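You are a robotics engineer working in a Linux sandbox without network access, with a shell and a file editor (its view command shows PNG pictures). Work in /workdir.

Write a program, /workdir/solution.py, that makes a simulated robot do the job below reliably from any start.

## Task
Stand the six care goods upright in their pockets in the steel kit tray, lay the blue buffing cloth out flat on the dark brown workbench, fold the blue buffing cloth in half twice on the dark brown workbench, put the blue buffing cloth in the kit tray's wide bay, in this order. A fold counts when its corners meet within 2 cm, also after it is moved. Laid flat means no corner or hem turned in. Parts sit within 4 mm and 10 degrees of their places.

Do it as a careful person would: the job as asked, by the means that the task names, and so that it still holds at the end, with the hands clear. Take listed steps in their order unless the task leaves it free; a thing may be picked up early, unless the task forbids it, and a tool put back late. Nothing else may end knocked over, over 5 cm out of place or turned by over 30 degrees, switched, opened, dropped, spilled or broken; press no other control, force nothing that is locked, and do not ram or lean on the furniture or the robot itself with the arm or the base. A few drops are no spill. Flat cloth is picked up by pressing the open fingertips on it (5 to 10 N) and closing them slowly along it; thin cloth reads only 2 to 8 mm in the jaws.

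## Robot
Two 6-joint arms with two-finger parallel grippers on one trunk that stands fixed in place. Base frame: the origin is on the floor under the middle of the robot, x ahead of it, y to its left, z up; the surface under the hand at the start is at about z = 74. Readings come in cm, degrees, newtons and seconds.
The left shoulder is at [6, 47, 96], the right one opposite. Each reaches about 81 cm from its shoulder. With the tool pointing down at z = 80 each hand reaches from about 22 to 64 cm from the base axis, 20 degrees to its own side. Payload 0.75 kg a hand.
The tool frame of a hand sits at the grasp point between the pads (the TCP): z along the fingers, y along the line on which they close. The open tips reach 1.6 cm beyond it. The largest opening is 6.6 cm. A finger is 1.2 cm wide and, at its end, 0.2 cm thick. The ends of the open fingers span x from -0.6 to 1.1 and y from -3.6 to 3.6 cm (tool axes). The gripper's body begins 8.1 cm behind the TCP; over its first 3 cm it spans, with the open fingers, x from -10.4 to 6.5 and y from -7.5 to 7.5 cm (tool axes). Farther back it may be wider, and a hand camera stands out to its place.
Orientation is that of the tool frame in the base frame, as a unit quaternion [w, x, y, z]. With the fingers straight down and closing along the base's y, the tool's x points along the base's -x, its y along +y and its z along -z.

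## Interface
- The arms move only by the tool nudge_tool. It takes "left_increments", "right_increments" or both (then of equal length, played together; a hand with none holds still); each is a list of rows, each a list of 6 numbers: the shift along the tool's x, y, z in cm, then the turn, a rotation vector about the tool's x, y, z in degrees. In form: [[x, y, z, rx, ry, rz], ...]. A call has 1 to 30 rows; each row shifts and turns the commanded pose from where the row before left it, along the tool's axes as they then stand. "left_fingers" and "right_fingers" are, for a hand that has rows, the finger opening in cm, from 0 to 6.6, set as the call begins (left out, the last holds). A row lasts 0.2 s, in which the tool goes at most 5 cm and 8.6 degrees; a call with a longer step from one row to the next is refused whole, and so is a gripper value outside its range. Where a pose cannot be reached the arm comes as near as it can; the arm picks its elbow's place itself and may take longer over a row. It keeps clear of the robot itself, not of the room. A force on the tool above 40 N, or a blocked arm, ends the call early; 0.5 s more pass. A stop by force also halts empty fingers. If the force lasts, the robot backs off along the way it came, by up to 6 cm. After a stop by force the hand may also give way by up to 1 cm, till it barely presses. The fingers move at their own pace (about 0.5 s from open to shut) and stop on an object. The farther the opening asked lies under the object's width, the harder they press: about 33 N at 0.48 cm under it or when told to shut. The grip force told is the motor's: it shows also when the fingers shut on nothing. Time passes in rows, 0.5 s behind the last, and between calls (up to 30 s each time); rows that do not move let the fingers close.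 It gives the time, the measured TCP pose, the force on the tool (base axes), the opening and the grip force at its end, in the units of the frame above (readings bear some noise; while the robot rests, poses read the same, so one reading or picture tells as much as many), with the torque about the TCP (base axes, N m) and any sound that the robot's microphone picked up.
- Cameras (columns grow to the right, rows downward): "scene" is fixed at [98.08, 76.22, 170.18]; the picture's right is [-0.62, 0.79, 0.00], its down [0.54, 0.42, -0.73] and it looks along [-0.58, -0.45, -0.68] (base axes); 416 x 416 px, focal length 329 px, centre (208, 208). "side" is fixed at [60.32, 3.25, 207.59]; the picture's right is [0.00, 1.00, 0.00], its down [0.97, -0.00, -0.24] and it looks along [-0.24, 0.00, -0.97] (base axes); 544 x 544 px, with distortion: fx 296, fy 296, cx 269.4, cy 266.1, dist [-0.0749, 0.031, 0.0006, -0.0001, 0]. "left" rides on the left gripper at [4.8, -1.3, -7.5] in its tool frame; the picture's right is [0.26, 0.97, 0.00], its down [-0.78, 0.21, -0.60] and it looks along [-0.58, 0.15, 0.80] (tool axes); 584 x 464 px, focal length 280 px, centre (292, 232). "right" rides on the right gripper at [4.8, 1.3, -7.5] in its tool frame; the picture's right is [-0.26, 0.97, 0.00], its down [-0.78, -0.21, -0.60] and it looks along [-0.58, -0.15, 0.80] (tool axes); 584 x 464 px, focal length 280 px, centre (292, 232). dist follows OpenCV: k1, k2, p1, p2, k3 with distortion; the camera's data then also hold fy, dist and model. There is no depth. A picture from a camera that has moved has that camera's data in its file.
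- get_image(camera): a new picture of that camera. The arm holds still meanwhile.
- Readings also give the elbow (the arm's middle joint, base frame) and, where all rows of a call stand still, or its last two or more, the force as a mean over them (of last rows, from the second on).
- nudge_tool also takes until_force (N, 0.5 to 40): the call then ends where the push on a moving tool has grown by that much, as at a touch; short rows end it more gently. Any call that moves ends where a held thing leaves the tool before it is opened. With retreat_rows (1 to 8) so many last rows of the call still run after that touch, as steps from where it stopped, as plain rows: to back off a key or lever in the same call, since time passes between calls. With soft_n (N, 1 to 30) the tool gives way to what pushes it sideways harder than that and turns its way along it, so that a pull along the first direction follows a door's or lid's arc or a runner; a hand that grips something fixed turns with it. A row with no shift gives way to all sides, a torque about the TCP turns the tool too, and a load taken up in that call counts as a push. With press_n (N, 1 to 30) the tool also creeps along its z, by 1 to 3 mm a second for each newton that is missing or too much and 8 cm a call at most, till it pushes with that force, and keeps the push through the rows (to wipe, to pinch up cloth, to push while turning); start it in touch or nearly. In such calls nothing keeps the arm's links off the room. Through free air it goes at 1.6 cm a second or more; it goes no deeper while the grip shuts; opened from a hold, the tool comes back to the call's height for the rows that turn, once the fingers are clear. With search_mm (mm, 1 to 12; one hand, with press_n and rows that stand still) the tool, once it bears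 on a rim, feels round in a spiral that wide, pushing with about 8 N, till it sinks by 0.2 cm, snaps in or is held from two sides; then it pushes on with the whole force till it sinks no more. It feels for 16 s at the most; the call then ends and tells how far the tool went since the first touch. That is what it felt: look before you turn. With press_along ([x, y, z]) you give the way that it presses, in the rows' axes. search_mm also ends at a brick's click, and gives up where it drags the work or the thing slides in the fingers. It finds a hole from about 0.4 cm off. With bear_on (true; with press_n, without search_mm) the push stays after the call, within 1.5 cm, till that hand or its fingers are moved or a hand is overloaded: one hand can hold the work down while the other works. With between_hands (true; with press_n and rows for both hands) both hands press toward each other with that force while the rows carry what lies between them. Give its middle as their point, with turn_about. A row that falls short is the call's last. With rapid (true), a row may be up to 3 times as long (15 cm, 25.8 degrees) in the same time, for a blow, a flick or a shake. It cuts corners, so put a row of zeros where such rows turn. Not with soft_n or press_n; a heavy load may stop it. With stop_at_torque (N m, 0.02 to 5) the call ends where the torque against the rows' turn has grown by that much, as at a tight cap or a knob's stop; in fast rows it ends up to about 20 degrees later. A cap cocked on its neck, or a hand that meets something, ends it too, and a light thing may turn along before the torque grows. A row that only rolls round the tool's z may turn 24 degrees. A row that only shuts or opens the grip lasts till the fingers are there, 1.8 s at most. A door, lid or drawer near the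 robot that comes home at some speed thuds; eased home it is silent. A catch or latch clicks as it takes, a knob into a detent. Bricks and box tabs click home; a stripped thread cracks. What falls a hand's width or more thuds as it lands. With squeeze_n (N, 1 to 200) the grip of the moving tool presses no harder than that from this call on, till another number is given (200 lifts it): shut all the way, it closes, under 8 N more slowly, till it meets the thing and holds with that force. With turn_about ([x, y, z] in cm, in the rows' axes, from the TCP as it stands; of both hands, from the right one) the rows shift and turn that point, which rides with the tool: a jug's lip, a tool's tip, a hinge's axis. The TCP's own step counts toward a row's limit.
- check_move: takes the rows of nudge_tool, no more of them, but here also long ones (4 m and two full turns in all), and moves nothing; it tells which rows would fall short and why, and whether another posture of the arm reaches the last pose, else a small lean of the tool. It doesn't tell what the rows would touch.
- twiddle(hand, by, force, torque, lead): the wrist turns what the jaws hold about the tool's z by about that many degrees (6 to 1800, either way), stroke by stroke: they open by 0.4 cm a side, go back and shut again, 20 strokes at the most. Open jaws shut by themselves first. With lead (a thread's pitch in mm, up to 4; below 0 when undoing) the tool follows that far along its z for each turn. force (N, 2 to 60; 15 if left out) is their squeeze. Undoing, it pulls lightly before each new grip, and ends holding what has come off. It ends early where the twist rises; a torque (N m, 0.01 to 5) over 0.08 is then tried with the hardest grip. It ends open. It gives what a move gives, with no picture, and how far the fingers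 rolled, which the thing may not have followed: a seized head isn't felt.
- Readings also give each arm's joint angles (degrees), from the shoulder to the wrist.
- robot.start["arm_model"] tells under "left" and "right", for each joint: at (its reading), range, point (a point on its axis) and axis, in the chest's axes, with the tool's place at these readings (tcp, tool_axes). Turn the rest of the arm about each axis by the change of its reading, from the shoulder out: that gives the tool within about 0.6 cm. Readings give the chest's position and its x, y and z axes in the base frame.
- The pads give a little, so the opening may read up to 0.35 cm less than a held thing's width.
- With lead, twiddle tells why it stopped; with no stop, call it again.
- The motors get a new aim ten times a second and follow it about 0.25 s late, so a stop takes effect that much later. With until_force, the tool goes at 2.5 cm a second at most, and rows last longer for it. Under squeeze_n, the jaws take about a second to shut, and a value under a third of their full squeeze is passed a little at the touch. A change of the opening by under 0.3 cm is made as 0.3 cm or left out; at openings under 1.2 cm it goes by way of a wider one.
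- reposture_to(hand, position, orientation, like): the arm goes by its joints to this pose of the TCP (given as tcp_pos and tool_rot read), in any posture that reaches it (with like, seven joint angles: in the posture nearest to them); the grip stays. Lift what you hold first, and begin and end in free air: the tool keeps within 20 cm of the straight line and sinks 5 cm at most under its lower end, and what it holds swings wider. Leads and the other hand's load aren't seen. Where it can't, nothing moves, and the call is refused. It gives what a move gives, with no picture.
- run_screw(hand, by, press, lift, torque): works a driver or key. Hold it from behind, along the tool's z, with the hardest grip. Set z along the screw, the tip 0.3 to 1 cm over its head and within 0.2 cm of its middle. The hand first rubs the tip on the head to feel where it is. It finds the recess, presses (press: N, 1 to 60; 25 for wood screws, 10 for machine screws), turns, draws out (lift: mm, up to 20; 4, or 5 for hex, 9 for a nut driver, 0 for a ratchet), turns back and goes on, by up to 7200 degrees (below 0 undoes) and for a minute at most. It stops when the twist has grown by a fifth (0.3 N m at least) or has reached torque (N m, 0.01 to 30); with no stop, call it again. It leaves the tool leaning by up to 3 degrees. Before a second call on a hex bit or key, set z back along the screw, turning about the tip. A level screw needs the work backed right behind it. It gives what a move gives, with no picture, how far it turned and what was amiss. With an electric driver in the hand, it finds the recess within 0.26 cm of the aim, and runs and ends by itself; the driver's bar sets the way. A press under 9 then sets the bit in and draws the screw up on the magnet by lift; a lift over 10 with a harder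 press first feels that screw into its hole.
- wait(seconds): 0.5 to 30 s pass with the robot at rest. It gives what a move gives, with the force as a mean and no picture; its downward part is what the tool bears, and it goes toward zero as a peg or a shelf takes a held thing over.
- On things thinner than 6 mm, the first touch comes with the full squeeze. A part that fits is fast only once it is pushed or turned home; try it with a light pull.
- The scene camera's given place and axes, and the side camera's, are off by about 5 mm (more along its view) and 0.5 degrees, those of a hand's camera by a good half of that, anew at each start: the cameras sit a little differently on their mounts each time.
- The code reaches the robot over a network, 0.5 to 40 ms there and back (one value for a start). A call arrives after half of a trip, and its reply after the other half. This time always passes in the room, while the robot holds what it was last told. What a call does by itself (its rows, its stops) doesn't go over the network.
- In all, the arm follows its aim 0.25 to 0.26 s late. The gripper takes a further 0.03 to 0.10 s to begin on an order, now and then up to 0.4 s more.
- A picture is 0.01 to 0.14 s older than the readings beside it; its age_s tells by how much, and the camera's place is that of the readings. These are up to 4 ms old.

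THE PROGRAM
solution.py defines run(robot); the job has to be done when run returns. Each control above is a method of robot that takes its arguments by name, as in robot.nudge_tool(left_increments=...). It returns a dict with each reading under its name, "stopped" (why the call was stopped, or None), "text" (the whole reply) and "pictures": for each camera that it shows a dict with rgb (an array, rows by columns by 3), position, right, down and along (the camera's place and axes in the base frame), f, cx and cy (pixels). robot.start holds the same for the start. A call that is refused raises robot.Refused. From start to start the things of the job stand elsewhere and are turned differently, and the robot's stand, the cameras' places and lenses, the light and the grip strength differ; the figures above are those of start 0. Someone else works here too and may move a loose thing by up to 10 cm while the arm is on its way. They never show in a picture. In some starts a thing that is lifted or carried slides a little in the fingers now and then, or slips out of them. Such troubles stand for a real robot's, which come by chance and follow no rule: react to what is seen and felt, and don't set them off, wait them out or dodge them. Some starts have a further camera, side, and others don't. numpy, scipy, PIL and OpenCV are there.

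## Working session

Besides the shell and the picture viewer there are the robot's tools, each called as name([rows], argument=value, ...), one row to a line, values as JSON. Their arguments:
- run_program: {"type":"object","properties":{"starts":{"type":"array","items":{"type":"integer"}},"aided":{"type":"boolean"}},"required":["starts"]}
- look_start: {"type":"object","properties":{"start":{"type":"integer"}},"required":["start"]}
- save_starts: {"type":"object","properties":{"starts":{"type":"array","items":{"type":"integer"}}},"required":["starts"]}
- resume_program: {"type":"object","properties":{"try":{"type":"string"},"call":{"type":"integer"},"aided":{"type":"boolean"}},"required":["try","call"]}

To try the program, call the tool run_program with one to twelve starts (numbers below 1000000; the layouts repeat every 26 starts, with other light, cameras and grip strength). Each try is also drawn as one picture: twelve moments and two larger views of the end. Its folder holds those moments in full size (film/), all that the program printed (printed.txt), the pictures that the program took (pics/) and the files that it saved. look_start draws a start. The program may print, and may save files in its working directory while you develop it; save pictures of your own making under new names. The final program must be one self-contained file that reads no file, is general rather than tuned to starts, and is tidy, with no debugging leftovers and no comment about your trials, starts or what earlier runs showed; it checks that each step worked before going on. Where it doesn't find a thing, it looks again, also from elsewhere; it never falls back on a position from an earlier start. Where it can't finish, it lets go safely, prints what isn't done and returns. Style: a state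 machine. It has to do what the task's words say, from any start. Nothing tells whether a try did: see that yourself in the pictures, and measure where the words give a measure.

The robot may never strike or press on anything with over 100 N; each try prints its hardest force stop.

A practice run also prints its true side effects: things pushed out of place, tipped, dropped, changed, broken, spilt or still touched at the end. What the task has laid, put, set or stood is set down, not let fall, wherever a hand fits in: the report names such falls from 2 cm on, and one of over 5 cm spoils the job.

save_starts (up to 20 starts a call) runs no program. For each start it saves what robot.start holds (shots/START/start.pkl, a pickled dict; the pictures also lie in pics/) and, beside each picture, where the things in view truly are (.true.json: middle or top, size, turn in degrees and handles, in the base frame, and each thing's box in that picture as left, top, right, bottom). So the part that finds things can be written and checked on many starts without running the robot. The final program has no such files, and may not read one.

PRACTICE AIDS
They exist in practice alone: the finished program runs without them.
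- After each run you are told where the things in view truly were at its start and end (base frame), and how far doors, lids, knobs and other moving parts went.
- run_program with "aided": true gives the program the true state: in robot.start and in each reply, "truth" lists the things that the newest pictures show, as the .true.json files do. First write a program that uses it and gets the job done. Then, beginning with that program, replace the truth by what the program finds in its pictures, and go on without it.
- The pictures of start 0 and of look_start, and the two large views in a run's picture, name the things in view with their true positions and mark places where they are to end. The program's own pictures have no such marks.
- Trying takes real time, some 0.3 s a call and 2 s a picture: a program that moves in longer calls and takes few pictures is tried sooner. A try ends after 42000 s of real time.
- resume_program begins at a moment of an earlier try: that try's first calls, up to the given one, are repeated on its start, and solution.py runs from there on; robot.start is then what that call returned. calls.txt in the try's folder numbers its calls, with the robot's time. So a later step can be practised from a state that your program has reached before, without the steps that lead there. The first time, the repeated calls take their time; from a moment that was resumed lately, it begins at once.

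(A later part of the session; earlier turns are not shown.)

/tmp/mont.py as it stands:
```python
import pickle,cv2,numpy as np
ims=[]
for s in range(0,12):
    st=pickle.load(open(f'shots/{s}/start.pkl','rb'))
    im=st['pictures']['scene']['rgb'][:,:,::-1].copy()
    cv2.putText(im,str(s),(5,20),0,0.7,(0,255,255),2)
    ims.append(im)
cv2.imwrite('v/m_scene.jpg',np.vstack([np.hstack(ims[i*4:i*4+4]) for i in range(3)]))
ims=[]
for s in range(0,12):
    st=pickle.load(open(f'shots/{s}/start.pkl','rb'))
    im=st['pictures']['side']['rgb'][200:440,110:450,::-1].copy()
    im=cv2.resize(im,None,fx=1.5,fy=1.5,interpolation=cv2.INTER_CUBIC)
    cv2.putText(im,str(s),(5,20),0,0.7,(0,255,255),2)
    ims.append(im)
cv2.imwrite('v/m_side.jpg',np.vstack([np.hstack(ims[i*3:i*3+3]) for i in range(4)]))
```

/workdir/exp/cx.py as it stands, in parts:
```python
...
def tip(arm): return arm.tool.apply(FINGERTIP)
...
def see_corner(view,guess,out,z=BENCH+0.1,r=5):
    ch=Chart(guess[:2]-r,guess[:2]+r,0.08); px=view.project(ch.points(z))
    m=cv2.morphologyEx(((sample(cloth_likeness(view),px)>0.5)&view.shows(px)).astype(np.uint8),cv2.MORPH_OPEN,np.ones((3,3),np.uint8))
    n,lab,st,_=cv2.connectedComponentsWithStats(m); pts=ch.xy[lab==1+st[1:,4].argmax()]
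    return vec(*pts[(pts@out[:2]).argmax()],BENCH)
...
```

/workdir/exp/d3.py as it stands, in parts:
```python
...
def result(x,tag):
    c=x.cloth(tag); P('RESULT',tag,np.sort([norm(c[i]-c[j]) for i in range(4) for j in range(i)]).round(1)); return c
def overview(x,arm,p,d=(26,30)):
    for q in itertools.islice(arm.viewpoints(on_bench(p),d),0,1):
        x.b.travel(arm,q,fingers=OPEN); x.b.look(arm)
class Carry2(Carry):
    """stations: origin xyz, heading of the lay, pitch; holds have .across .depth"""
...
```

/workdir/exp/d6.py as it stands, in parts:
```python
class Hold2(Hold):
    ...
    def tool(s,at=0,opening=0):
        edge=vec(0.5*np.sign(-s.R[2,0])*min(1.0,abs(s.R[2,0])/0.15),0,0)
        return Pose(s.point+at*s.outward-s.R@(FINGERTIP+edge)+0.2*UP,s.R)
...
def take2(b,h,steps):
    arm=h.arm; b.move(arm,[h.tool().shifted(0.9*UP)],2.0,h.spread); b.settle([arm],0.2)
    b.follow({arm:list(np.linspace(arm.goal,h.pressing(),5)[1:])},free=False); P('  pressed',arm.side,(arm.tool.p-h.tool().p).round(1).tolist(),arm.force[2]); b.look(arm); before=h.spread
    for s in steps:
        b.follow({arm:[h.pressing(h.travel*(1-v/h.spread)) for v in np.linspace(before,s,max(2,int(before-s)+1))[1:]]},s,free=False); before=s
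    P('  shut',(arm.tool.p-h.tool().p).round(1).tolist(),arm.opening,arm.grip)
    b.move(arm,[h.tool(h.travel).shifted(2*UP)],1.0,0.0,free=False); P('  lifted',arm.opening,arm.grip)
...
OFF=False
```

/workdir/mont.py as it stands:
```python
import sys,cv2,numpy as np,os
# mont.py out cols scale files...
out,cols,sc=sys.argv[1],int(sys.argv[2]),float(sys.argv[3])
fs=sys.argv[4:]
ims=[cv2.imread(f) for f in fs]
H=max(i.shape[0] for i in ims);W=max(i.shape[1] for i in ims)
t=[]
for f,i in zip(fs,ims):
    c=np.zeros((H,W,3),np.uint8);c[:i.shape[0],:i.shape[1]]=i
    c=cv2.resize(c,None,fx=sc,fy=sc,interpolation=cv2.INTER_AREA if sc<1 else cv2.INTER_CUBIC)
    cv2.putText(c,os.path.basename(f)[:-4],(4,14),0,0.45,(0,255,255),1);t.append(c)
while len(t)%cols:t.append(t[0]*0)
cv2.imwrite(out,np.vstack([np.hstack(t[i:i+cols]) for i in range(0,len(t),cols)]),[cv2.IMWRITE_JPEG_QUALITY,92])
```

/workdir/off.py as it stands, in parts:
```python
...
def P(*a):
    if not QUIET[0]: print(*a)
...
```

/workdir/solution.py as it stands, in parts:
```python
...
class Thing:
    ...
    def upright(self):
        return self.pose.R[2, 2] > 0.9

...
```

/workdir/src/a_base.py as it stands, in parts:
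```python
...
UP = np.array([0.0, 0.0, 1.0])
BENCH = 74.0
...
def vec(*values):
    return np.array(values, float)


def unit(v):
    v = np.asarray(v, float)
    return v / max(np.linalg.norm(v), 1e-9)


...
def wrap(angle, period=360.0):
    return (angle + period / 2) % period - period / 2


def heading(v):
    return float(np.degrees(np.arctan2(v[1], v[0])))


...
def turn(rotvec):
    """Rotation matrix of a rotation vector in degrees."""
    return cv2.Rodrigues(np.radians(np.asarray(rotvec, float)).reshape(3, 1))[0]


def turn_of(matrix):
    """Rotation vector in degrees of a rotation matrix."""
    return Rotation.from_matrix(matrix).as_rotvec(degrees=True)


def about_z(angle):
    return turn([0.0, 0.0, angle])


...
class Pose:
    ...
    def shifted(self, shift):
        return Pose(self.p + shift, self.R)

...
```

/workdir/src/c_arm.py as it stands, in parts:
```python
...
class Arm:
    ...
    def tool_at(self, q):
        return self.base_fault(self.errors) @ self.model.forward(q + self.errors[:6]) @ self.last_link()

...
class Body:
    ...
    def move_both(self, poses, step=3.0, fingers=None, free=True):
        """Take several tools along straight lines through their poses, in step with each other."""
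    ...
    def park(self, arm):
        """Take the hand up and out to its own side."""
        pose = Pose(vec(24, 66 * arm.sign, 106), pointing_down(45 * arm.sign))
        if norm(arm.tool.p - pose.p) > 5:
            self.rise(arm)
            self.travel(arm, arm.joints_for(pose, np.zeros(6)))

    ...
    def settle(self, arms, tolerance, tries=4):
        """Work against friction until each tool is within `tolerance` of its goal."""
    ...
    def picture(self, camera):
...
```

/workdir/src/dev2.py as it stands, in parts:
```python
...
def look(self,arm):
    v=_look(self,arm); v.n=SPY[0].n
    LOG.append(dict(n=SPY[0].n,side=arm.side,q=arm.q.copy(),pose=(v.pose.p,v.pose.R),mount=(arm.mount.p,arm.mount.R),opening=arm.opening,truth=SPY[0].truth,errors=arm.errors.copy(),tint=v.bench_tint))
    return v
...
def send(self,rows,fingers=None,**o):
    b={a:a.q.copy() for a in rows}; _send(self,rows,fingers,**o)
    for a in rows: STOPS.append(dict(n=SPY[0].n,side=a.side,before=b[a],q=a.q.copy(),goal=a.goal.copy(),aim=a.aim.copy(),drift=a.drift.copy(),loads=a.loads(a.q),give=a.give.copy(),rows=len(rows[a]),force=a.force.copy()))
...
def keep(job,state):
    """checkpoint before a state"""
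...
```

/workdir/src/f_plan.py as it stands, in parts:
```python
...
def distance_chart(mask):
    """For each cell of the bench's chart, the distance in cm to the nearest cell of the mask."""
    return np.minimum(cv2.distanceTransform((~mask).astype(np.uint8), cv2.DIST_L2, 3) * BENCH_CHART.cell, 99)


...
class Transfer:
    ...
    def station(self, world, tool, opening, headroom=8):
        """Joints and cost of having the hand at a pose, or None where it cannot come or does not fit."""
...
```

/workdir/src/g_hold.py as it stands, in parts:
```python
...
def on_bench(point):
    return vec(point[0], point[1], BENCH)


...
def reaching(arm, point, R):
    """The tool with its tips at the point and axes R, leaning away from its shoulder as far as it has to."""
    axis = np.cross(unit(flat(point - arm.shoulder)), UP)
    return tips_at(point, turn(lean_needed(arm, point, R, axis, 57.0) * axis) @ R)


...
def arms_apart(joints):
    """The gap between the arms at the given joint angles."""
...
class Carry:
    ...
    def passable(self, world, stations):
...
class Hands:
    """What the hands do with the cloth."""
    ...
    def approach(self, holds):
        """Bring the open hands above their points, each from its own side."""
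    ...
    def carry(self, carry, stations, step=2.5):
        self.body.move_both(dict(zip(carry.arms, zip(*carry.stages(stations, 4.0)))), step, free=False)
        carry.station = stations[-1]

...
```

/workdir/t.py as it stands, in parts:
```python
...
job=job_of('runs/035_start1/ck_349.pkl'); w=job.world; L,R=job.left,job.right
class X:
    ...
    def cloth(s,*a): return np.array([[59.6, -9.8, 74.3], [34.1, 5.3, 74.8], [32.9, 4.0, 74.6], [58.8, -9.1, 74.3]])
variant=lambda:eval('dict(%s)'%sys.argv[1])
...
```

```bash
cd /workdir && printf 'yaw=0\nyaw=-90\nyaw=90\nflip=25\n' > variants.txt && ./mk.sh src/[a-h]_*.py src/dev2.py exp/cx.py exp/d3.py exp/d6.py exp/e8.py && cat src/dev2.py show.sh
```

```text
import pickle, time
LOG=[]; OUT=open('out.txt','w'); T0=time.time()
np.set_printoptions(linewidth=200,suppress=True,precision=2)
class Spy:
    def __init__(s,r): s.r=r; s.start=r.start; s.Refused=r.Refused; s.clock=r.start.get('clock',0); s.truth=r.start.get('truth'); s.n=0; s.last=r.start; SPY.append(s)
    def __getattr__(s,name):
        def call(**k):
            try: r=getattr(s.r,name)(**k)
            except s.Refused as e: P('REFUSED',name,str(e)[:200]); s.n+=1; raise
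            s.n+=1; s.clock=r.get('clock',s.clock); s.truth=r.get('truth',s.truth)
            if 'clock' in r: s.last=r
            extra={k:v for k,v in r.items() if k not in ('text','pictures','truth','stopped','clock','chest position','chest axes') and not k.startswith(('left_','right_')) and 'joints allow' not in k}
            if extra and name!='get_image': P('EXTRA',name,str(extra)[:400])
            if r.get('stopped'): P('STOPPED',name,r['stopped'])
            return r
        return call
SPY=[]
def P(*a): print('[%d %.0fs]'%(SPY[0].n,SPY[0].clock),*a,file=OUT,flush=True)
def true(name): return [t for t in (SPY[0].truth or []) if name in t['name']]
_look=Body.look
def look(self,arm):
    v=_look(self,arm); v.n=SPY[0].n
    LOG.append(dict(n=SPY[0].n,side=arm.side,q=arm.q.copy(),pose=(v.pose.p,v.pose.R),mount=(arm.mount.p,arm.mount.R),opening=arm.opening,truth=SPY[0].truth,errors=arm.errors.copy(),tint=v.bench_tint))
    return v
Body.look=look
STOPS=[]
_send=Body.send
def send(self,rows,fingers=None,**o):
    b={a:a.q.copy() for a in rows}; _send(self,rows,fingers,**o)
    for a in rows: STOPS.append(dict(n=SPY[0].n,side=a.side,before=b[a],q=a.q.copy(),goal=a.goal.copy(),aim=a.aim.copy(),drift=a.drift.copy(),loads=a.loads(a.q),give=a.give.copy(),rows=len(rows[a]),force=a.force.copy()))
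Body.send=send
def dump(**k): pickle.dump(dict(log=LOG,stops=STOPS,start={a:b for a,b in SPY[0].start.items() if a!='pictures'},**k),open('log.pkl','wb'))
class Saver(pickle.Pickler):
    def persistent_id(s,o):
        if isinstance(o,type) and globals().get(o.__name__) is o and o.__module__==Pose.__module__: return ('cls',o.__name__)
        if isinstance(o,Spy): return ('robot',)
        if isinstance(o,Kind): return ('kind',o.name)
class Loader(pickle.Unpickler):
    def persistent_load(s,p): return globals()[p[1]] if p[0]=='cls' else SPY[0] if p[0]=='robot' else KINDS[p[1]]
def mark(r): return [r['clock']]+list(r['left_tcp_pos'])+list(r['right_tcp_pos'])
def keep(job,state):
    """checkpoint before a state"""
    with open('ck_%d.pkl'%SPY[0].n,'wb') as f:
        pickle.dump(dict(n=SPY[0].n,mark=mark(SPY[0].last),state=state),f)
        j=copy.copy(job); j.grain=None; j.calibration=None
        if j.blank is not None:
            j.blank=copy.copy(j.blank)
            for k in ('smooth','shade','tint','tint_bounds'): setattr(j.blank,k,None)
            j.blank.likenesses={}
        Saver(f).dump(j)
def revive():
    import glob
    m=np.array(mark(SPY[0].start)); best=[]
    for f in glob.glob('/workdir/ck/*.pkl')+glob.glob('/workdir/runs/*/ck_*.pkl'):
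        h=pickle.load(open(f,'rb')); d=np.abs(np.array(h['mark'])-m); best.append((d[0]*0.05+d[1:].sum(),f))
    d,f=min(best,key=lambda b:(round(b[0],2),[-ord(c) for c in b[1]]))
    if d>1.0: f=BASE
    with open(f,'rb') as fh:
        h=pickle.load(fh); job=Loader(fh).load()
    SPY[0].n=h['n']; P('REVIVED',f,'%.2f'%d,h['state'])
    if 'clock' in SPY[0].start: job.body.note(SPY[0].start)
    if d>1.0:
        SPY[0].n=CALL
        for arm in job.body.arms: job.body.synchronise(arm)
    return job,h['state']
BASE=CALL=None
KEEP=set()
def drive(job,state):
    while state:
        if state.__name__ in KEEP: keep(job,state.__name__)
        try: state=state()
        except Trouble as trouble: state=job.recover(state,trouble)
def main(robot):
    if 'arm_model' in robot.start:
        job=Job(robot); drive(job,job.wake)
    else:
        job,state=revive(); drive(job,getattr(job,state))
def run(robot):
    robot=Spy(robot)
    try: main(robot)
    except Exception:
        import traceback; P(traceback.format_exc()); print('EXC')
    P('real',time.time()-T0)
    dump()
#!/bin/bash
# show.sh cols scale run... : logs + hand pictures
c=$1; s=$2; shift; shift; fs=""
for r in "$@"; do d=$(ls -d runs/${r}_start*); tail -n +3 $d/out.txt | sed 's/ sides.*//' | grep -v '^\[.*\] real' | cut -c1-200; fs="$fs $(ls $d/pics/*_left.png $d/pics/*_right.png 2>/dev/null | sort -t/ -k4 -V | tail -${N:-99})"; done
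python3 mont.py v/a.jpg $c $s $fs
```

resume_program(try="035_start1", call=349, aided=true)

```text
start 1: the program ran to its end; ended at 494 s after 21 calls; force stops 0; side effects: ck cloth is still touched; picture: runs/065_start1/film.png
truly, at the start (base frame, cm): steel kit tray middle [37.1, 32.0, 75.4], turned -91.0 degrees; polish bottle middle [59.5, 35.2, 78.4], turned -171.0 degrees; wax jar middle [62.9, 8.6, 76.0], turned -174.0 degrees; buffing bar middle [72.6, 32.4, 77.1], turned -46.0 degrees; buffing bar middle [60.2, 19.6, 77.1], turned 83.0 degrees; scouring block middle [75.7, 38.5, 76.3], turned 22.0 degrees; hand brush middle [60.2, 27.6, 76.5], turned -128.0 degrees; blue buffing cloth middle [47.2, -7.3, 76.7], its own corners [[48.4, -13.6, 74.2], [57.3, -13.3, 74.1], [50.3, -12.5, 79.3], [38.9, 1.7, 74.1]], 17% lying open; dark brown workbench top [60.0, -30.5, 74.0], turned -90.0 degrees; kit tray's wide bay top [37.0, 28.5, 74.4], turned -91.0 degrees
truly, at the end (base frame, cm): steel kit tray middle [37.2, 31.9, 75.4], turned -92.0 degrees; polish bottle middle [28.0, 41.8, 78.8], turned -169.0 degrees; wax jar middle [33.4, 41.6, 76.4], turned -125.0 degrees; buffing bar middle [38.8, 43.3, 77.5], turned -92.0 degrees; buffing bar middle [38.7, 39.5, 77.5], turned 89.0 degrees; scouring block middle [42.9, 41.4, 76.7], turned 88.0 degrees; hand brush middle [47.3, 41.2, 76.9], turned -92.0 degrees; blue buffing cloth middle [41.5, -5.9, 77.3], its own corners [[58.0, -5.8, 74.3], [37.0, 4.0, 89.0], [37.2, 3.3, 89.1], [57.2, -5.0, 74.3]], 38% lying open; dark brown workbench top [60.0, -30.5, 74.0], turned -90.0 degrees; kit tray's wide bay top [37.1, 28.4, 74.4], turned -92.0 degrees
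EXC
```

```bash
cd /workdir && cat runs/065_start1/out.txt | cut -c1-220; N=9 ./show.sh 3 0.8 065 >/dev/null; ls runs/065_start1/pics
```

```text
[349 472s] REVIVED /workdir/runs/035_start1/ck_349.pkl 0.15 half
[350 472s] gauge [-0.36 -0.27  0.  ]
[350 472s] VARIANT yaw=0
[351 472s] half open 0.5 top 75.5 [[59.6, -9.8, 74.3], [34.1, 5.3, 74.8], [32.9, 4.0, 74.6], [58.8, -9.1, 74.3]] sides [29.6, 1.8, 29.0, 1.1] diag 30.1 28.6
[351 472s] plan 4.7 25 0 15 [ 54.  38.  99.  21.  20. -40.] [ 59.  35. 102.  -5.  45.  74.]
[356 483s]   pressed left [-0.3, 0.2, -0.2] 7.9
[358 486s]   shut [-0.8, -0.1, -0.1] 0.18 32.9
[359 487s]   lifted 0.18 33.5
[362 489s]   pressed right [-0.1, -0.1, -0.1] 7.7
[364 491s]   shut [-0.1, -0.1, -0.1] 0.0 25.6
[365 492s]   lifted 0.0 26.1
[368 494s] up open 0.38 top 89.8 [[57.6, -6.1, 74.3], [36.6, 3.7, 88.9], [36.8, 3.0, 89.1], [56.8, -5.3, 74.3]] sides [27.4, 0.8, 26.2, 1.1] diag 27.1 26.5
[370 494s] Traceback (most recent call last):
  File "solution.py", line 2251, in run
    try: main(robot)
         ~~~~^^^^^^^
  File "solution.py", line 2361, in main
    job,state=revive(); experiment(job)
                        ~~~~~~~~~~^^^^^
  File "solution.py", line 2561, in experiment
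    H.carry(C,way,1.8); b.settle(C.arms,0.3,2); P('  tips',tip(L).round(1),'goal',goal.round(1)); result(x,'down'); b.picture('scene'); b.look(L)
    ~~~~~~~^^^^^^^^^^^
  File "solution.py", line 1776, in carry
    self.body.move_both(dict(zip(carry.arms, zip(*carry.stages(stations, 4.0)))), step, free=False)
    ~~~~~~~~~~~~~~~~~~~^^^^^^^^^^^^^^^^^^^^^^^^^^^^^^^^^^^^^^^^^^^^^^^^^^^^^^^^^^^^^^^^^^^^^^^^^^^^
  File "solution.py", line 646, in move_both
    raise Trouble("the %s hand cannot go there" % arm.side)
<run_path>.Trouble: the left hand cannot go there

[370 494s] real 84.73780608177185
395_right.json
395_right.png
396_side.json
396_side.png
397_side.json
397_side.png
403_left.json
403_left.png
406_left.json
406_left.png
409_right.json
409_right.png
413_side.json
413_side.png
414_scene.json
414_scene.png
415_left.json
415_left.png
416_right.json
416_right.png
```

```bash
cd /workdir && d=runs/065_start1/pics; python3 mont.py v/a.jpg 3 0.8 $d/403_left.png $d/406_left.png $d/409_right.png $d/414_scene.png $d/415_left.png $d/416_right.png; cat src/c_arm.py
```

```text
# ---------------------------------------------------------------- arms

class Trouble(Exception):
    """A step did not go as planned; the job looks again and decides anew."""


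class Slip(Trouble):
    """A call ended early: what was held left the hand, or the hand met something."""


def box_points(xs, ys, zs):
    return np.array([(x, y, z) for x in xs for y in ys for z in zs], float)


def finger_points(side, opening):
    """Corners of one finger in the tool frame."""
    sections = ((TIP, -0.25, 0.95, 0.0, 0.2), (-3.1, -1.85, 1.9, 0.3, 2.2), (-5.9, -2.8, 2.7, 0.3, 2.4))
    return np.vstack([box_points((x0, x1), (side * (opening / 2 + y0), side * (opening / 2 + y1)), (z,))
                      for z, x0, x1, y0, y1 in sections])


GRIPPER = np.vstack([finger_points(-1, OPEN), finger_points(1, OPEN),
                     box_points((-10.4, 6.5), (-7.5, 7.5), (-8.1, -11.1))])


def finger_edges(opening):
    """Points on the fingertips' outline as the hand's camera sees it: points, tangents, outward directions."""
    rows = []
    for side in (-1, 1):
        y = opening / 2 + 0.013
        for start, along, length, outward in (
                (vec(0.855, side * y, TIP), vec(-1, 0, 0), 1.015, vec(0, -side, 0)),
                (vec(-0.16, side * y, TIP), vec(-0.341, side * 0.089, -1), 4.5, vec(0, -side, 0)),
                (vec(0.855, side * (y + 0.153), TIP), vec(0.202, side * 0.427, -1), 3.5, vec(1, 0, 0))):
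            rows += [(start + along * length * share, unit(along), outward) for share in np.linspace(0.15, 0.85, 14)]
    return [np.array(column) for column in zip(*rows)]


class Arm:
    """One arm: where it is read, where it truly is, and what to command to bring it somewhere.

    `errors` are the calibrated faults of the chain from the base to the camera: six joint offsets,
    the last link's shift and turn, and the base's shift and tilt."""

    ERROR_SPREAD = vec(1.2, 0.8, 0.5, 3, 3, 3, 0.3, 0.3, 0.4, 0.35, 0.35, 0.35, 0.9, 0.9, 0.4, 0.7, 0.7)
    JOINT_MARGIN = vec(5, 0.7, 5, 5, 5, 5)
    JOINT_PLAY = vec(0.08, 0.08, 0.08, 0.2, 0.25, 0.3)

    def __init__(self, side, start):
        self.side = side
        self.sign = 1 if side == "left" else -1
        chest = Pose(start["chest position"], Rotation.from_matrix(np.array(start["chest axes"]).T).as_matrix())
        self.model = Kinematics(start["arm_model"][side], chest)
        self.shoulder = self.model.shoulder
        self.note(start)
        self.given_mount = self.read.inverse() @ View(start["pictures"][side]).pose
        self.mount = self.given_mount
        self.errors = np.zeros(len(self.ERROR_SPREAD))
        self.command, self.aim, self.goal = self.read, self.q.copy(), self.q.copy()
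        self.drift = np.zeros(6)
        self.give = np.column_stack([(0, 0.16, 0.19, 0.5, 0.5, 0), (0.24, 0.55, 0.45, 0.17, 0.15, 0.23)])
        self.give_doubt = [np.diag(vec(sag, 0.15) ** 2) for sag in (0.01, 0.04, 0.04, 0.3, 0.3, 0.01)]

    def note(self, reply):
        self.read = Pose(reply[self.side + "_tcp_pos"], from_quaternion(reply[self.side + "_tool_rot"]))
        joints = np.array(reply[self.side + "_joint angles"])[self.model.used]
        finer = self.model.inverse(self.read, joints)
        self.q = finer if finer is not None and np.abs(finer - joints).max() < 0.5 else joints
        self.force = np.array(reply[self.side + "_wrist_force"], float)
        self.opening = reply[self.side + "_opening"]
        self.grip = reply[self.side + "_gripper_force"]

    # true poses

    def base_fault(self, errors):
        tilt = turn([errors[15], errors[16], 0.0])
        return Pose(errors[12:15] + self.shoulder - tilt @ self.shoulder, tilt)

    def camera_at(self, q, errors=None):
        """The camera's true pose at joint readings q, and its twist for a unit of each error."""
        errors = self.errors if errors is None else errors
        tool, points, axes = self.model.chain(q + errors[:6])
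        camera = tool @ self.given_mount.moved(errors[6:12])
        spin = lambda axes, about: np.vstack([np.radians(np.cross(axes, camera.p - about)).T, axes.T])
        slide = lambda axes: np.vstack([axes.T, np.zeros((3, 3))])
        slope = np.hstack([spin(axes, points), slide(tool.R.T), spin(tool.R.T, camera.p),
                           slide(np.eye(3)), spin(np.eye(3)[:2], self.shoulder)])
        return self.base_fault(errors) @ camera, slope

    def last_link(self):
        return self.given_mount.moved(self.errors[6:12]) @ self.mount.inverse()

    def tool_at(self, q):
        return self.base_fault(self.errors) @ self.model.forward(q + self.errors[:6]) @ self.last_link()

    @property
    def tool(self):
        return self.tool_at(self.q)

    def joints_for(self, pose, seed=None):
        """Joint readings at which the tool truly stands at `pose`, or None if that is out of easy reach."""
        plain = self.base_fault(self.errors).inverse() @ pose @ self.last_link().inverse()
        q = self.model.solve(plain, (self.goal if seed is None else seed) + self.errors[:6])
        if q is None:
            return None
        q = q - self.errors[:6]
        low, high = self.model.limits.T + np.outer((1, -1), self.JOINT_MARGIN)
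        easy = (q > low).all() and (q < high).all() and q[2] > 18 and q[4] > 8 and abs(q[3]) < 110
        return q if easy else None

    def viewpoints(self, point, distances, clear=85.0):
        """Joints at which the camera looks at a point from behind the fingers, the nearest and steepest first."""
        outward = heading(point - self.shoulder)
        for distance, yaw, lean in itertools.product(distances, (0, -50, 50, -100, 100), (0, 12, 24, -15)):
            R = pointing_down(outward + yaw, lean)
            tool = Pose(point - R @ self.mount.apply(distance * unit((0, -0.28, 1))), R)
            q = self.joints_for(tool, np.zeros(6))
            if q is not None and tool.apply(GRIPPER)[:, 2].min() > clear and tool.p[0] > 22:
                yield q

    # sag and friction

    def loads(self, q):
        """Rough gravity torque on each joint."""
        tool, points, axes = self.model.chain(q)
        masses = ((0.8, (points[1] + points[2]) / 2, 1), (0.6, (points[2] + points[4]) / 2, 2),
                  (0.9, points[4] + (tool.p - points[4]) * 0.42 - tool.R[:, 0], 5))
        torque = np.zeros(6)
        for mass, centre, last in masses:
            lever = np.cross(centre - points[:last + 1], UP)
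            torque[:last + 1] -= 0.0981 * mass * (lever * axes[:last + 1]).sum(1)
        return torque

    def aim_for(self, q, drift):
        """Joint command that brings the joints to q, when they last moved the way of `drift` (-1 to 1)."""
        return q - self.give[:, 0] * self.loads(q) + self.give[:, 1] * drift

    def learn_give(self, moved):
        """Refine sag and friction from where the joints came to rest in free air."""
        loads = self.loads(self.q)
        for i in np.flatnonzero(moved & (np.abs(self.drift) > 0.95)):
            feature = vec(loads[i], -self.drift[i])
            doubt = self.give_doubt[i]
            gain = doubt @ feature / (feature @ doubt @ feature + 0.25 ** 2)
            self.give[i] += gain * np.clip(self.q[i] - self.aim[i] - self.give[i] @ feature, -0.8, 0.8)
            self.give_doubt[i] = doubt - np.outer(gain, feature @ doubt)

    def row_to(self, aim):
        """The row that takes the command to the joint aim."""
        pose = self.model.forward(aim)
        step = self.command.inverse() @ pose
        self.command, self.aim = pose, aim
        return [float(v) for v in (*step.p, *turn_of(step.R))]

    def rows_along(self, joints):
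        rows = []
        for q in joints:
            self.drift = np.clip(self.drift + (q - self.goal) / 0.15, -1, 1)
            self.goal = q
            rows.append(self.row_to(self.aim_for(q, self.drift)))
        return rows

    def line(self, poses, step, count=None, seed=None):
        """Joints along straight lines from the present goal through the poses, or None."""
        q = self.goal if seed is None else seed
        here, joints = self.tool_at(q), []
        for pose in poses:
            pieces = count or self.pieces(here, pose, step)
            for share in np.arange(1, pieces + 1) / pieces:
                q, before = self.joints_for(here.toward(pose, share), q), q
                if q is None or np.abs(q - before).max() > 40:
                    return None
                joints.append(q)
            here = pose
        return joints

    @staticmethod
    def pieces(here, there, step):
        twist = here.twist_to(there)
        return max(1, int(np.ceil(max(norm(twist[:3]) / step, norm(twist[3:]) / min(7.0, 3.5 * step)))))

    def sweep(self, q, seed=None):
        """Joints along a straight line in joint space, in steps that a row allows."""
        start = self.goal if seed is None else seed
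        probes = [self.model.forward(start + (q - start) * share) for share in np.linspace(0, 1, 7)]
        count = 6 * max(norm(a.twist_to(b)[:3]) / 3.8 for a, b in zip(probes, probes[1:]))
        count = int(np.ceil(max(count, 6 * max(norm(a.twist_to(b)[3:]) / 7 for a, b in zip(probes, probes[1:])), 1)))
        return [start + (q - start) * share for share in np.arange(1, count + 1) / count]


class Body:
    """The robot: moves of one or both arms, grips and pictures."""

    def __init__(self, robot):
        self.robot = robot
        self.left, self.right = Arm("left", robot.start), Arm("right", robot.start)
        self.arms = (self.left, self.right)
        self.fixed_cameras = [name for name in ("side", "scene") if name in robot.start["pictures"]]
        self.bench_tints = {}

    def other(self, arm):
        return self.right if arm is self.left else self.left

    def note(self, reply):
        for arm in self.arms:
            arm.note(reply)

    def synchronise(self, arm, lift=0.0):
        """Make the command a known pose again, close to where the arm stands."""
        for rise in (lift, lift + 1.5, lift + 4.0):
            q = arm.model.inverse(arm.read.shifted(rise * UP), arm.q)
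            if q is None:
                continue
            aim = arm.aim_for(q, np.zeros(6))
            pose = arm.model.forward(aim)
            like = np.insert(aim, 2, 0.0).tolist()
            try:
                self.note(self.robot.reposture_to(hand=arm.side, position=pose.p.tolist(),
                                                  orientation=to_quaternion(pose.R), like=like))
            except self.robot.Refused:
                continue
            arm.command, arm.aim, arm.goal, arm.drift = pose, aim, q, np.zeros(6)
            return
        arm.goal, arm.drift = arm.q.copy(), np.zeros(6)
        arm.aim = arm.aim_for(arm.q, arm.drift)
        arm.command = arm.model.forward(arm.aim)

    def send(self, rows, fingers=None, **options):
        """Play rows, given for each arm, together; raises Slip if a call ends early."""
        length = max(len(own) for own in rows.values())
        for first in range(0, length, 30):
            call = dict(options)
            for arm, own in rows.items():
                call[arm.side + "_increments"] = (own + [[0.0] * 6] * (length - len(own)))[first:first + 30]
                if fingers is not None:
                    call[arm.side + "_fingers"] = float(fingers)
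            try:
                reply = self.robot.nudge_tool(**call)
                self.note(reply)
                stopped = reply["stopped"] or next((key for key in reply if "out of reach" in key), None)
            except self.robot.Refused as refusal:
                stopped = str(refusal)
            if stopped:
                for arm in rows:
                    self.synchronise(arm, 0.5)
                raise Slip(stopped)

    def follow(self, joints, fingers=None, free=True):
        """Take each arm along its list of joint readings."""
        before = {arm: arm.q for arm in joints}
        self.send({arm: arm.rows_along(path) for arm, path in joints.items()}, fingers)
        if free:
            for arm in joints:
                arm.learn_give(np.abs(arm.q - before[arm]) > 1.5)

    def move(self, arm, poses, step=3.0, fingers=None, free=True):
        """Take the tool along straight lines through the poses."""
        joints = arm.line(poses, step)
        if joints is None:
            raise Trouble("the %s hand cannot go there" % arm.side)
        self.follow({arm: joints}, fingers, free)

    def move_both(self, poses, step=3.0, fingers=None, free=True):
        """Take several tools along straight lines through their poses, in step with each other."""
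        joints = {arm: [arm.goal] for arm in poses}
        for stage in zip(*poses.values()):
            count = max(arm.pieces(arm.tool_at(joints[arm][-1]), pose, step) for arm, pose in zip(poses, stage))
            for arm, pose in zip(poses, stage):
                part = arm.line([pose], step, count, joints[arm][-1])
                if part is None:
                    raise Trouble("the %s hand cannot go there" % arm.side)
                joints[arm] += part
        self.follow({arm: path[1:] for arm, path in joints.items()}, fingers, free)

    def travel(self, arm, q, clear=87.0, fingers=None):
        """Swing the arm by its joints to q, raising it on the way so that the gripper stays above `clear`."""
        lowest = lambda joints: arm.tool_at(joints).apply(GRIPPER)[:, 2].min()
        clear = min(clear, lowest(arm.goal) - 0.3, lowest(q) - 0.3)
        for raised in (0, 6, 12, 18, 26, 36):
            middle = (arm.goal + q) / 2 - vec(0, raised, 0, 0, 0, 0)
            path = arm.sweep(middle) + arm.sweep(q, middle) if raised else arm.sweep(q)
            if min(lowest(joints) for joints in path) >= clear:
                break
        self.follow({arm: path}, fingers)

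    def park(self, arm):
        """Take the hand up and out to its own side."""
        pose = Pose(vec(24, 66 * arm.sign, 106), pointing_down(45 * arm.sign))
        if norm(arm.tool.p - pose.p) > 5:
            self.rise(arm)
            self.travel(arm, arm.joints_for(pose, np.zeros(6)))

    def rise(self, arm, clear=85.0):
        """Lift the hand straight up until the whole gripper is above `clear`."""
        tool = arm.tool_at(arm.goal)
        lacking = clear - tool.apply(GRIPPER)[:, 2].min()
        if lacking > 0.5:
            joints = arm.line([tool.shifted(lacking * UP)], 2.5) or arm.sweep(arm.goal - vec(0, lacking * 1.2, 0, 0, 0, 0))
            self.follow({arm: joints}, free=False)

    def settle(self, arms, tolerance, tries=4):
        """Work against friction until each tool is within `tolerance` of its goal."""
        for _ in range(tries):
            rows = {}
            for arm in arms:
                miss = arm.goal - arm.q
                if norm(arm.tool.apply([0, 0, 3]) - arm.tool_at(arm.goal).apply([0, 0, 3])) > tolerance:
                    turned = (np.abs(miss) > 0.12) & (miss * arm.drift < 0)
                    wanted = np.where(turned, np.sign(miss), arm.drift)
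                    aim = arm.aim + np.clip(miss, -3, 3) * 0.9 + 0.6 * arm.give[:, 1] * (wanted - arm.drift)
                    arm.drift = wanted
                    rows[arm] = [arm.row_to(aim)]
            if not rows:
                return
            self.send(rows)

    def fingers(self, arms, opening, **options):
        """Open or shut the fingers, with the joints eased first so that the jolt does not move them on."""
        for arm in arms:
            arm.drift = np.zeros(6)
        self.send({arm: [arm.row_to(arm.aim_for(arm.goal, arm.drift))] for arm in arms})
        self.send({arm: [[0.0] * 6] for arm in arms}, opening, **options)

    def wait(self, seconds):
        self.note(self.robot.wait(seconds=seconds))

    def picture(self, camera):
        view = View(self.robot.get_image(camera=camera)["pictures"][camera])
        tints = self.bench_tints.setdefault(camera, [])
        if len(tints) < 12:
            tints += [tint for tint in [view.measure_bench()] if tint is not None]
        if tints:
            view.bench_tint = np.median(tints, axis=0)
        return view

    def look(self, arm):
        """A picture from a hand's camera at its calibrated pose, with the fingers masked."""
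        view = self.picture(arm.side)
        view.q = arm.q.copy()
        view.pose = arm.camera_at(arm.q)[0]
        tool = arm.tool
        for side in (-1, 1):
            view.hide(tool.apply(finger_points(side, arm.opening)), 18 if arm.mount is arm.given_mount else 6)
        return view


def fit_mount(arm, views):
    """The camera's true place on the gripper, from the open fingers' outline in several pictures."""
    view = copy.copy(views[0])
    brightest = np.percentile([v.shade for v in views], 80, axis=0).astype(np.float32)
    points, tangents, outward = finger_edges(OPEN)
    fault = np.zeros(6)
    for reach in (24, 14, 8, 4, 3):
        view.pose = arm.given_mount.moved(fault)
        pixels, normals = view.normals(points, tangents, outward)
        steps, values = profiles(brightest, pixels, normals, reach + 1)
        offsets, found = peaks(steps[1:-1], values[:, 2:] - values[:, :-2], 0.05, 0.4, np.diff(np.exp(values))[:, 1:])
        edges = pixels + offsets[:, None] * normals

        def misses(x):
            seen = view.pixels(arm.given_mount.moved(x).local(points))
            return ((seen - edges) * normals).sum(1)[found] / (reach / 4)

        fault = robust_fit(misses, fault, spread(0.3, 0.3, 0.4, 0.3, 0.3, 0.3))[0]
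    return arm.given_mount.moved(fault)
```

View /workdir/v/a.jpg

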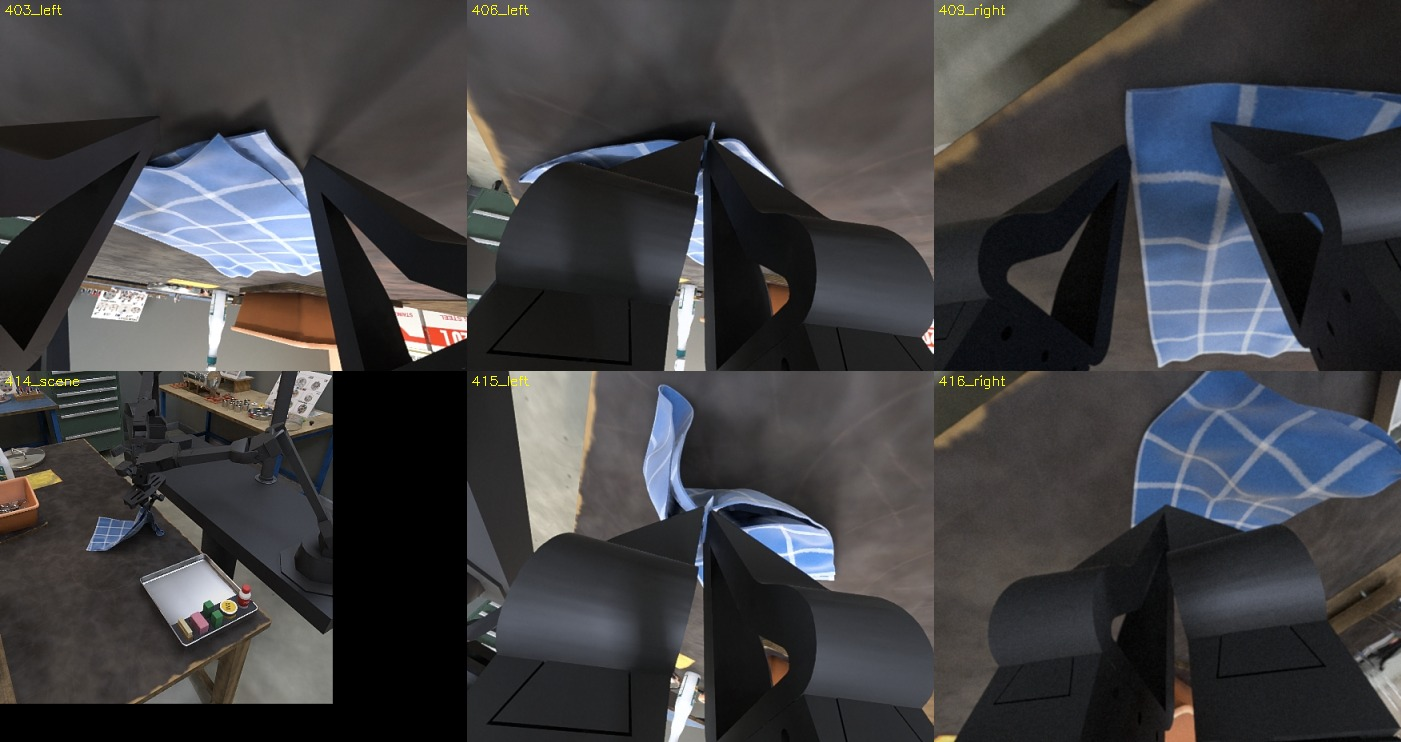

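```bash
cd /workdir && cat t.py off.py && cat > exp/e8.py <<'EOF'
np.set_printoptions(legacy='1.25')
BASE='/workdir/runs/035_start1/ck_349.pkl'; CALL=349
class Carry3(Carry):
    """stations: first tip xyz, share of the final turn, turn of the pair"""
    def poses(s,st):
        f=st[3]/100; Z=about_z(st[4])
        return [reaching(h.arm,st[:3]+Z@h.offset,Z@turn(f*h.flip)@turn(min(1,3*f)*h.side)@about_z(f*h.yaw)@turn(min(1,3*f)*turn_of(h.upright@h.R.T))@h.R) for h in s.holds]
    stages=Carry2.stages
def experiment(job):
    x=X(job); L,R=x.L,x.R; b=x.b; w=job.world; w.to_cloth=distance_chart(w.bare&False); H=Hands(b); k=variant()
    c=x.cloth('half')+vec(0,0.3,0); B,A=on_bench((c[0]+c[3])/2),on_bench((c[1]+c[2])/2); t=unit(B-A); n=np.cross(t,UP); S=A+18.9*n; d=unit(-t-n); e=unit(n-t); D=k.get('D',1.6); A=A+vec(0,0.2,0)
    if not OFF:
        overview(x,R,S+3*t,(20,24,28)); S2=see_corner(b.look(R),S,e,BENCH+0.5); P('S',S,S2); S=S2
    hs=[(c+(f!=k.get('f',f))*99,h) for f in (0,180) for ti in (0,15,25) for h in [Hold2(L,A-D*d,heading(d)+f,None,ti,6.6,5)] for c in [h.cost(w)] if c<1e9]
    js=[(c+abs(y)/10,h) for f in (0,180) for y in (0,-12,12) for ti in (0,15,25) for h in [Hold2(R,S-k.get('E',1.8)*e,heading(e)+f+y,None,ti,6.6,5)] for c in [h.cost(w)] if c<1e9]
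    pairs=sorted([(a+g+max(4-ap,0),i,m,h,j) for i,(a,h) in enumerate(hs) for m,(g,j) in enumerate(js) for ap in [arms_apart({L:h.joints,R:j.joints})] if ap>1.5])
    P(len(hs),len(js),len(pairs))
    half=14.6; G=A-D*d; back=k.get('back',2.0); rot=k.get('rot',15); t2=about_z(rot)@t; n2=about_z(rot)@n; top=G+back*t+k.get('left',2)*-n
    for cost,_,_,h,j in pairs:
        h.offset=vec(0,0,0); j.offset=j.point-h.point-k.get('slack',0.3)*n
        h.yaw,j.yaw=k.get('yaw',0),-k.get('yaw2',k.get('yaw',0)); h.flip=j.flip=-k.get('flip',0)*np.cross(t,UP); h.side=k.get('side',20)*np.cross(n,UP); j.side=-k.get('side',20)*np.cross(n,UP)
        C=Carry3([h,j]); st=[vec(*(G+5*UP+t),15,0),vec(*(top+k.get('h',20)*UP),30,rot)]
        end=[vec(*(top+2*t2+15*UP),40,rot),vec(*(top+10*t2+11*UP),70,rot),vec(*(top+17*t2+1.5*UP),100,rot)]
        if C.passable(w,st+end): break
    else:
        P('none passable',len(pairs)); return
    P('plan',round(cost,1),h.lean,j.lean,round(wrap(heading(-j.upright[:,0])-heading(t))),h.joints.round(),j.joints.round())
    if OFF: return
    H.approach(C.holds); take2(b,h,(0.0,)); take2(b,j,(0,)); b.look(R)
    H.carry(C,st); c=x.cloth('up',('side','scene'))+vec(0,0.3,0)
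    B=on_bench((c[0]+c[3])/2); H.carry(C,[vec(*(B-half*t2+1.0*n2+(half+0.5)*UP),40,rot)],1.8); c=x.cloth('mid',('side',))+vec(0,0.3,0); b.look(L); b.look(R)
    B=on_bench((c[0]+c[3])/2); goal=B-k.get('short',0.5)*t2+k.get('inw',1.0)*n2; start=C.station[:3]; low=k.get('low',1.5); bulge=k.get('bulge',0.7); way=[]
    for f in np.linspace(0,1,7)[1:]:
        a=f*(1-bulge)+bulge*np.sin(f*np.pi/2); z=(1-f)*(1-bulge)+bulge*np.cos(f*np.pi/2)
        way.append(vec(*(start+a*(goal-start))[:2],BENCH+low+z*(start[2]-BENCH-low),40+60*f,rot))
    H.carry(C,way,1.8); b.settle(C.arms,0.3,2); P('  tips',tip(L).round(1),'goal',goal.round(1)); result(x,'down'); b.picture('scene'); b.look(L)
    b.send({a:[[0.0]*6] for a in C.arms},3.5); result(x,'open'); b.look(L)
    b.move_both({a:[a.tool_at(a.goal).shifted(-3*a.tool.R[:,2]),a.tool_at(a.goal).shifted(-6*a.tool.R[:,2]+5*UP)] for a in C.arms},1.5,free=False)
    c=result(x,'two'); P('ALONG',((c-goal)@t2).round(1),'ACROSS',((c-goal)@n2).round(1)); b.park(R); overview(x,L,goal-7*t2+9*n2,(26,30,34)); keep(job,'quarter')
EOF
./mk.sh src/[a-h]_*.py src/dev2.py exp/cx.py exp/d3.py exp/d6.py exp/e8.py; for v in "yaw=0" "yaw=-90" "yaw=90" "flip=25" "yaw=-45"; do python3 t.py "$v" | tail -3; done
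```

```text
exec(open('off.py').read()); QUIET[0]=False
job=job_of('runs/035_start1/ck_349.pkl'); w=job.world; L,R=job.left,job.right
class X:
    def __init__(s,job): s.L,s.R,s.b=job.left,job.right,s
    def cloth(s,*a): return np.array([[59.6, -9.8, 74.3], [34.1, 5.3, 74.8], [32.9, 4.0, 74.6], [58.8, -9.1, 74.3]])
variant=lambda:eval('dict(%s)'%sys.argv[1])
exec(open('exp/d3.py').read()); exec(open('exp/d6.py').read()); exec(open('exp/e8.py').read()); OFF=True
experiment(job)
# offline harness: load a job checkpoint with the current sources
import sys,pickle,glob,os,time
for _f in sorted(glob.glob('/workdir/src/[a-z]_*.py')): exec(compile(open(_f).read(),_f,'exec'))
np.set_printoptions(linewidth=200,suppress=True,precision=2,legacy='1.25')
QUIET=[True]
def P(*a):
    if not QUIET[0]: print(*a)
class Loader(pickle.Unpickler):
    def persistent_load(s,p): return globals()[p[1]] if p[0]=='cls' else None if p[0]=='robot' else KINDS[p[1]]
def job_of(f):
    if isinstance(f,int): f=glob.glob('/workdir/runs/014_start%d/ck_*.pkl'%f)[0]
    with open(f,'rb') as fh: pickle.load(fh); job=Loader(fh).load()
    job.world.to_cloth=distance_chart(job.world.bare&False)
    return job
def save(f,rgb): cv2.imwrite('v/'+f,np.ascontiguousarray(rgb[:,:,::-1]),[cv2.IMWRITE_JPEG_QUALITY,92])
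6 1 2
plan 6.7 15 0 33 [ 55.  41.  91.   7.  33. 154.] [ 61.  35. 102.  -5.  45.  57.]
6 1 2
plan 6.7 15 0 33 [ 55.  41.  91.   7.  33. 154.] [ 61.  35. 102.  -5.  45.  57.]
   no joints left [35.24  4.25 85.47] None
   no joints left [35.17  4.32 85.42] None
none passable 2
   no room left [53.04  1.71 76.43] [-0.47  1.47 19.99 23.75 39.43 99.3 ]
   no room left [53.04  1.71 76.43] [-0.47  1.47 19.99 23.75 39.43 99.3 ]
none passable 2
6 1 2
plan 6.7 15 0 33 [ 55.  41.  91.   7.  33. 154.] [ 61.  35. 102.  -5.  45.  57.]
```

```bash
cd /workdir && printf 'yaw=0\nyaw=-90\n' > variants.txt
```

```text
(no output)
```

resume_program(try="035_start1", call=349, aided=true)

```text
start 1: the program ran to its end; ended at 527 s after 40 calls; force stops 0; side effects: none; picture: runs/066_start1/film.png
truly, at the start (base frame, cm): steel kit tray middle [37.1, 32.0, 75.4], turned -91.0 degrees; polish bottle middle [59.5, 35.2, 78.4], turned -171.0 degrees; wax jar middle [62.9, 8.6, 76.0], turned -174.0 degrees; buffing bar middle [72.6, 32.4, 77.1], turned -46.0 degrees; buffing bar middle [60.2, 19.6, 77.1], turned 83.0 degrees; scouring block middle [75.7, 38.5, 76.3], turned 22.0 degrees; hand brush middle [60.2, 27.6, 76.5], turned -128.0 degrees; blue buffing cloth middle [47.2, -7.3, 76.7], its own corners [[48.4, -13.6, 74.2], [57.3, -13.3, 74.1], [50.3, -12.5, 79.3], [38.9, 1.7, 74.1]], 17% lying open; dark brown workbench top [60.0, -30.5, 74.0], turned -90.0 degrees; kit tray's wide bay top [37.0, 28.5, 74.4], turned -91.0 degrees
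truly, at the end (base frame, cm): steel kit tray middle [37.2, 31.9, 75.4], turned -92.0 degrees; polish bottle middle [28.0, 41.8, 78.8], turned -169.0 degrees; wax jar middle [33.4, 41.6, 76.4], turned -125.0 degrees; buffing bar middle [38.8, 43.3, 77.5], turned -92.0 degrees; buffing bar middle [38.7, 39.5, 77.5], turned 89.0 degrees; scouring block middle [42.9, 41.4, 76.7], turned 88.0 degrees; hand brush middle [47.3, 41.2, 76.9], turned -92.0 degrees; blue buffing cloth middle [43.4, -7.8, 74.7], its own corners [[48.9, 0.2, 74.1], [49.0, 0.5, 78.1], [49.2, -0.3, 77.6], [48.2, 0.4, 74.2]], 26% lying open; dark brown workbench top [60.0, -30.5, 74.0], turned -90.0 degrees; kit tray's wide bay top [37.1, 28.4, 74.4], turned -92.0 degrees
```

```bash
cd /workdir && N=9 ./show.sh 3 0.7 066 | grep -v -E 'not apart|no joints|no room'
```

```text
[350 472s] VARIANT yaw=0
[351 472s] half open 0.5 top 75.5 [[59.6, -9.8, 74.3], [34.1, 5.3, 74.8], [32.9, 4.0, 74.6], [58.8, -9.1, 74.3]]
[354 475s] S [ 24.45 -11.59  74.  ] [ 25.05 -12.19  74.  ]
[354 475s] 6 1 3
[354 475s] plan 5.7 15 0 33 [ 55.  41.  91.   7.  33. 154.] [ 60.  34. 103.  -5.  45.  56.]
[360 492s]   pressed left [-0.2, 0.3, -0.1] 7.8
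[362 494s]   shut [0.1, 0.4, -0.1] 0.22 33.7
[363 495s]   lifted 0.22 33.0
[365 498s]   pressed right [-0.1, -0.1, -0.1] 5.6
[367 504s]   shut [-0.1, 0.1, -0.1] 0.22 10.4
[368 506s]   lifted 0.22 10.3
[372 508s] up open 0.24 top 95.3 [[49.3, -0.2, 74.3], [35.8, 6.0, 93.9], [36.3, 5.0, 94.4], [48.3, 0.1, 74.3]]
[374 510s] mid open 0.28 top 90.5 [[48.8, -0.1, 74.3], [33.5, 4.3, 89.1], [34.0, 3.3, 89.6], [47.8, 0.2, 74.3]]
[378 513s]   tips [47.7 -0.7 75.5] goal [47.6 -0.5 74. ]
[379 513s] down open 0.25 top 77.0 [[48.5, -0.1, 74.1], [47.1, 1.0, 75.4], [47.6, 0.0, 75.9], [47.8, 0.1, 74.2]]
[379 513s] RESULT down [0.7 1.2 1.7 1.7 2.  2.2]
[383 514s] open open 0.26 top 78.0 [[48.5, -0.1, 74.1], [48.6, 0.3, 78.0], [48.7, -0.6, 77.6], [47.8, 0.1, 74.3]]
[383 514s] RESULT open [0.8 1.  3.5 3.5 3.8 3.9]
[386 517s] two open 0.26 top 78.1 [[48.5, -0.1, 74.1], [48.6, 0.2, 78.1], [48.8, -0.6, 77.6], [47.8, 0.1, 74.2]]
[386 517s] RESULT two [0.7 1.  3.5 3.6 4.  4. ]
[386 517s] ALONG [0.8 0.8 1.2 0.1] ACROSS [-0.6 -0.9 -0.2 -0.6]
```

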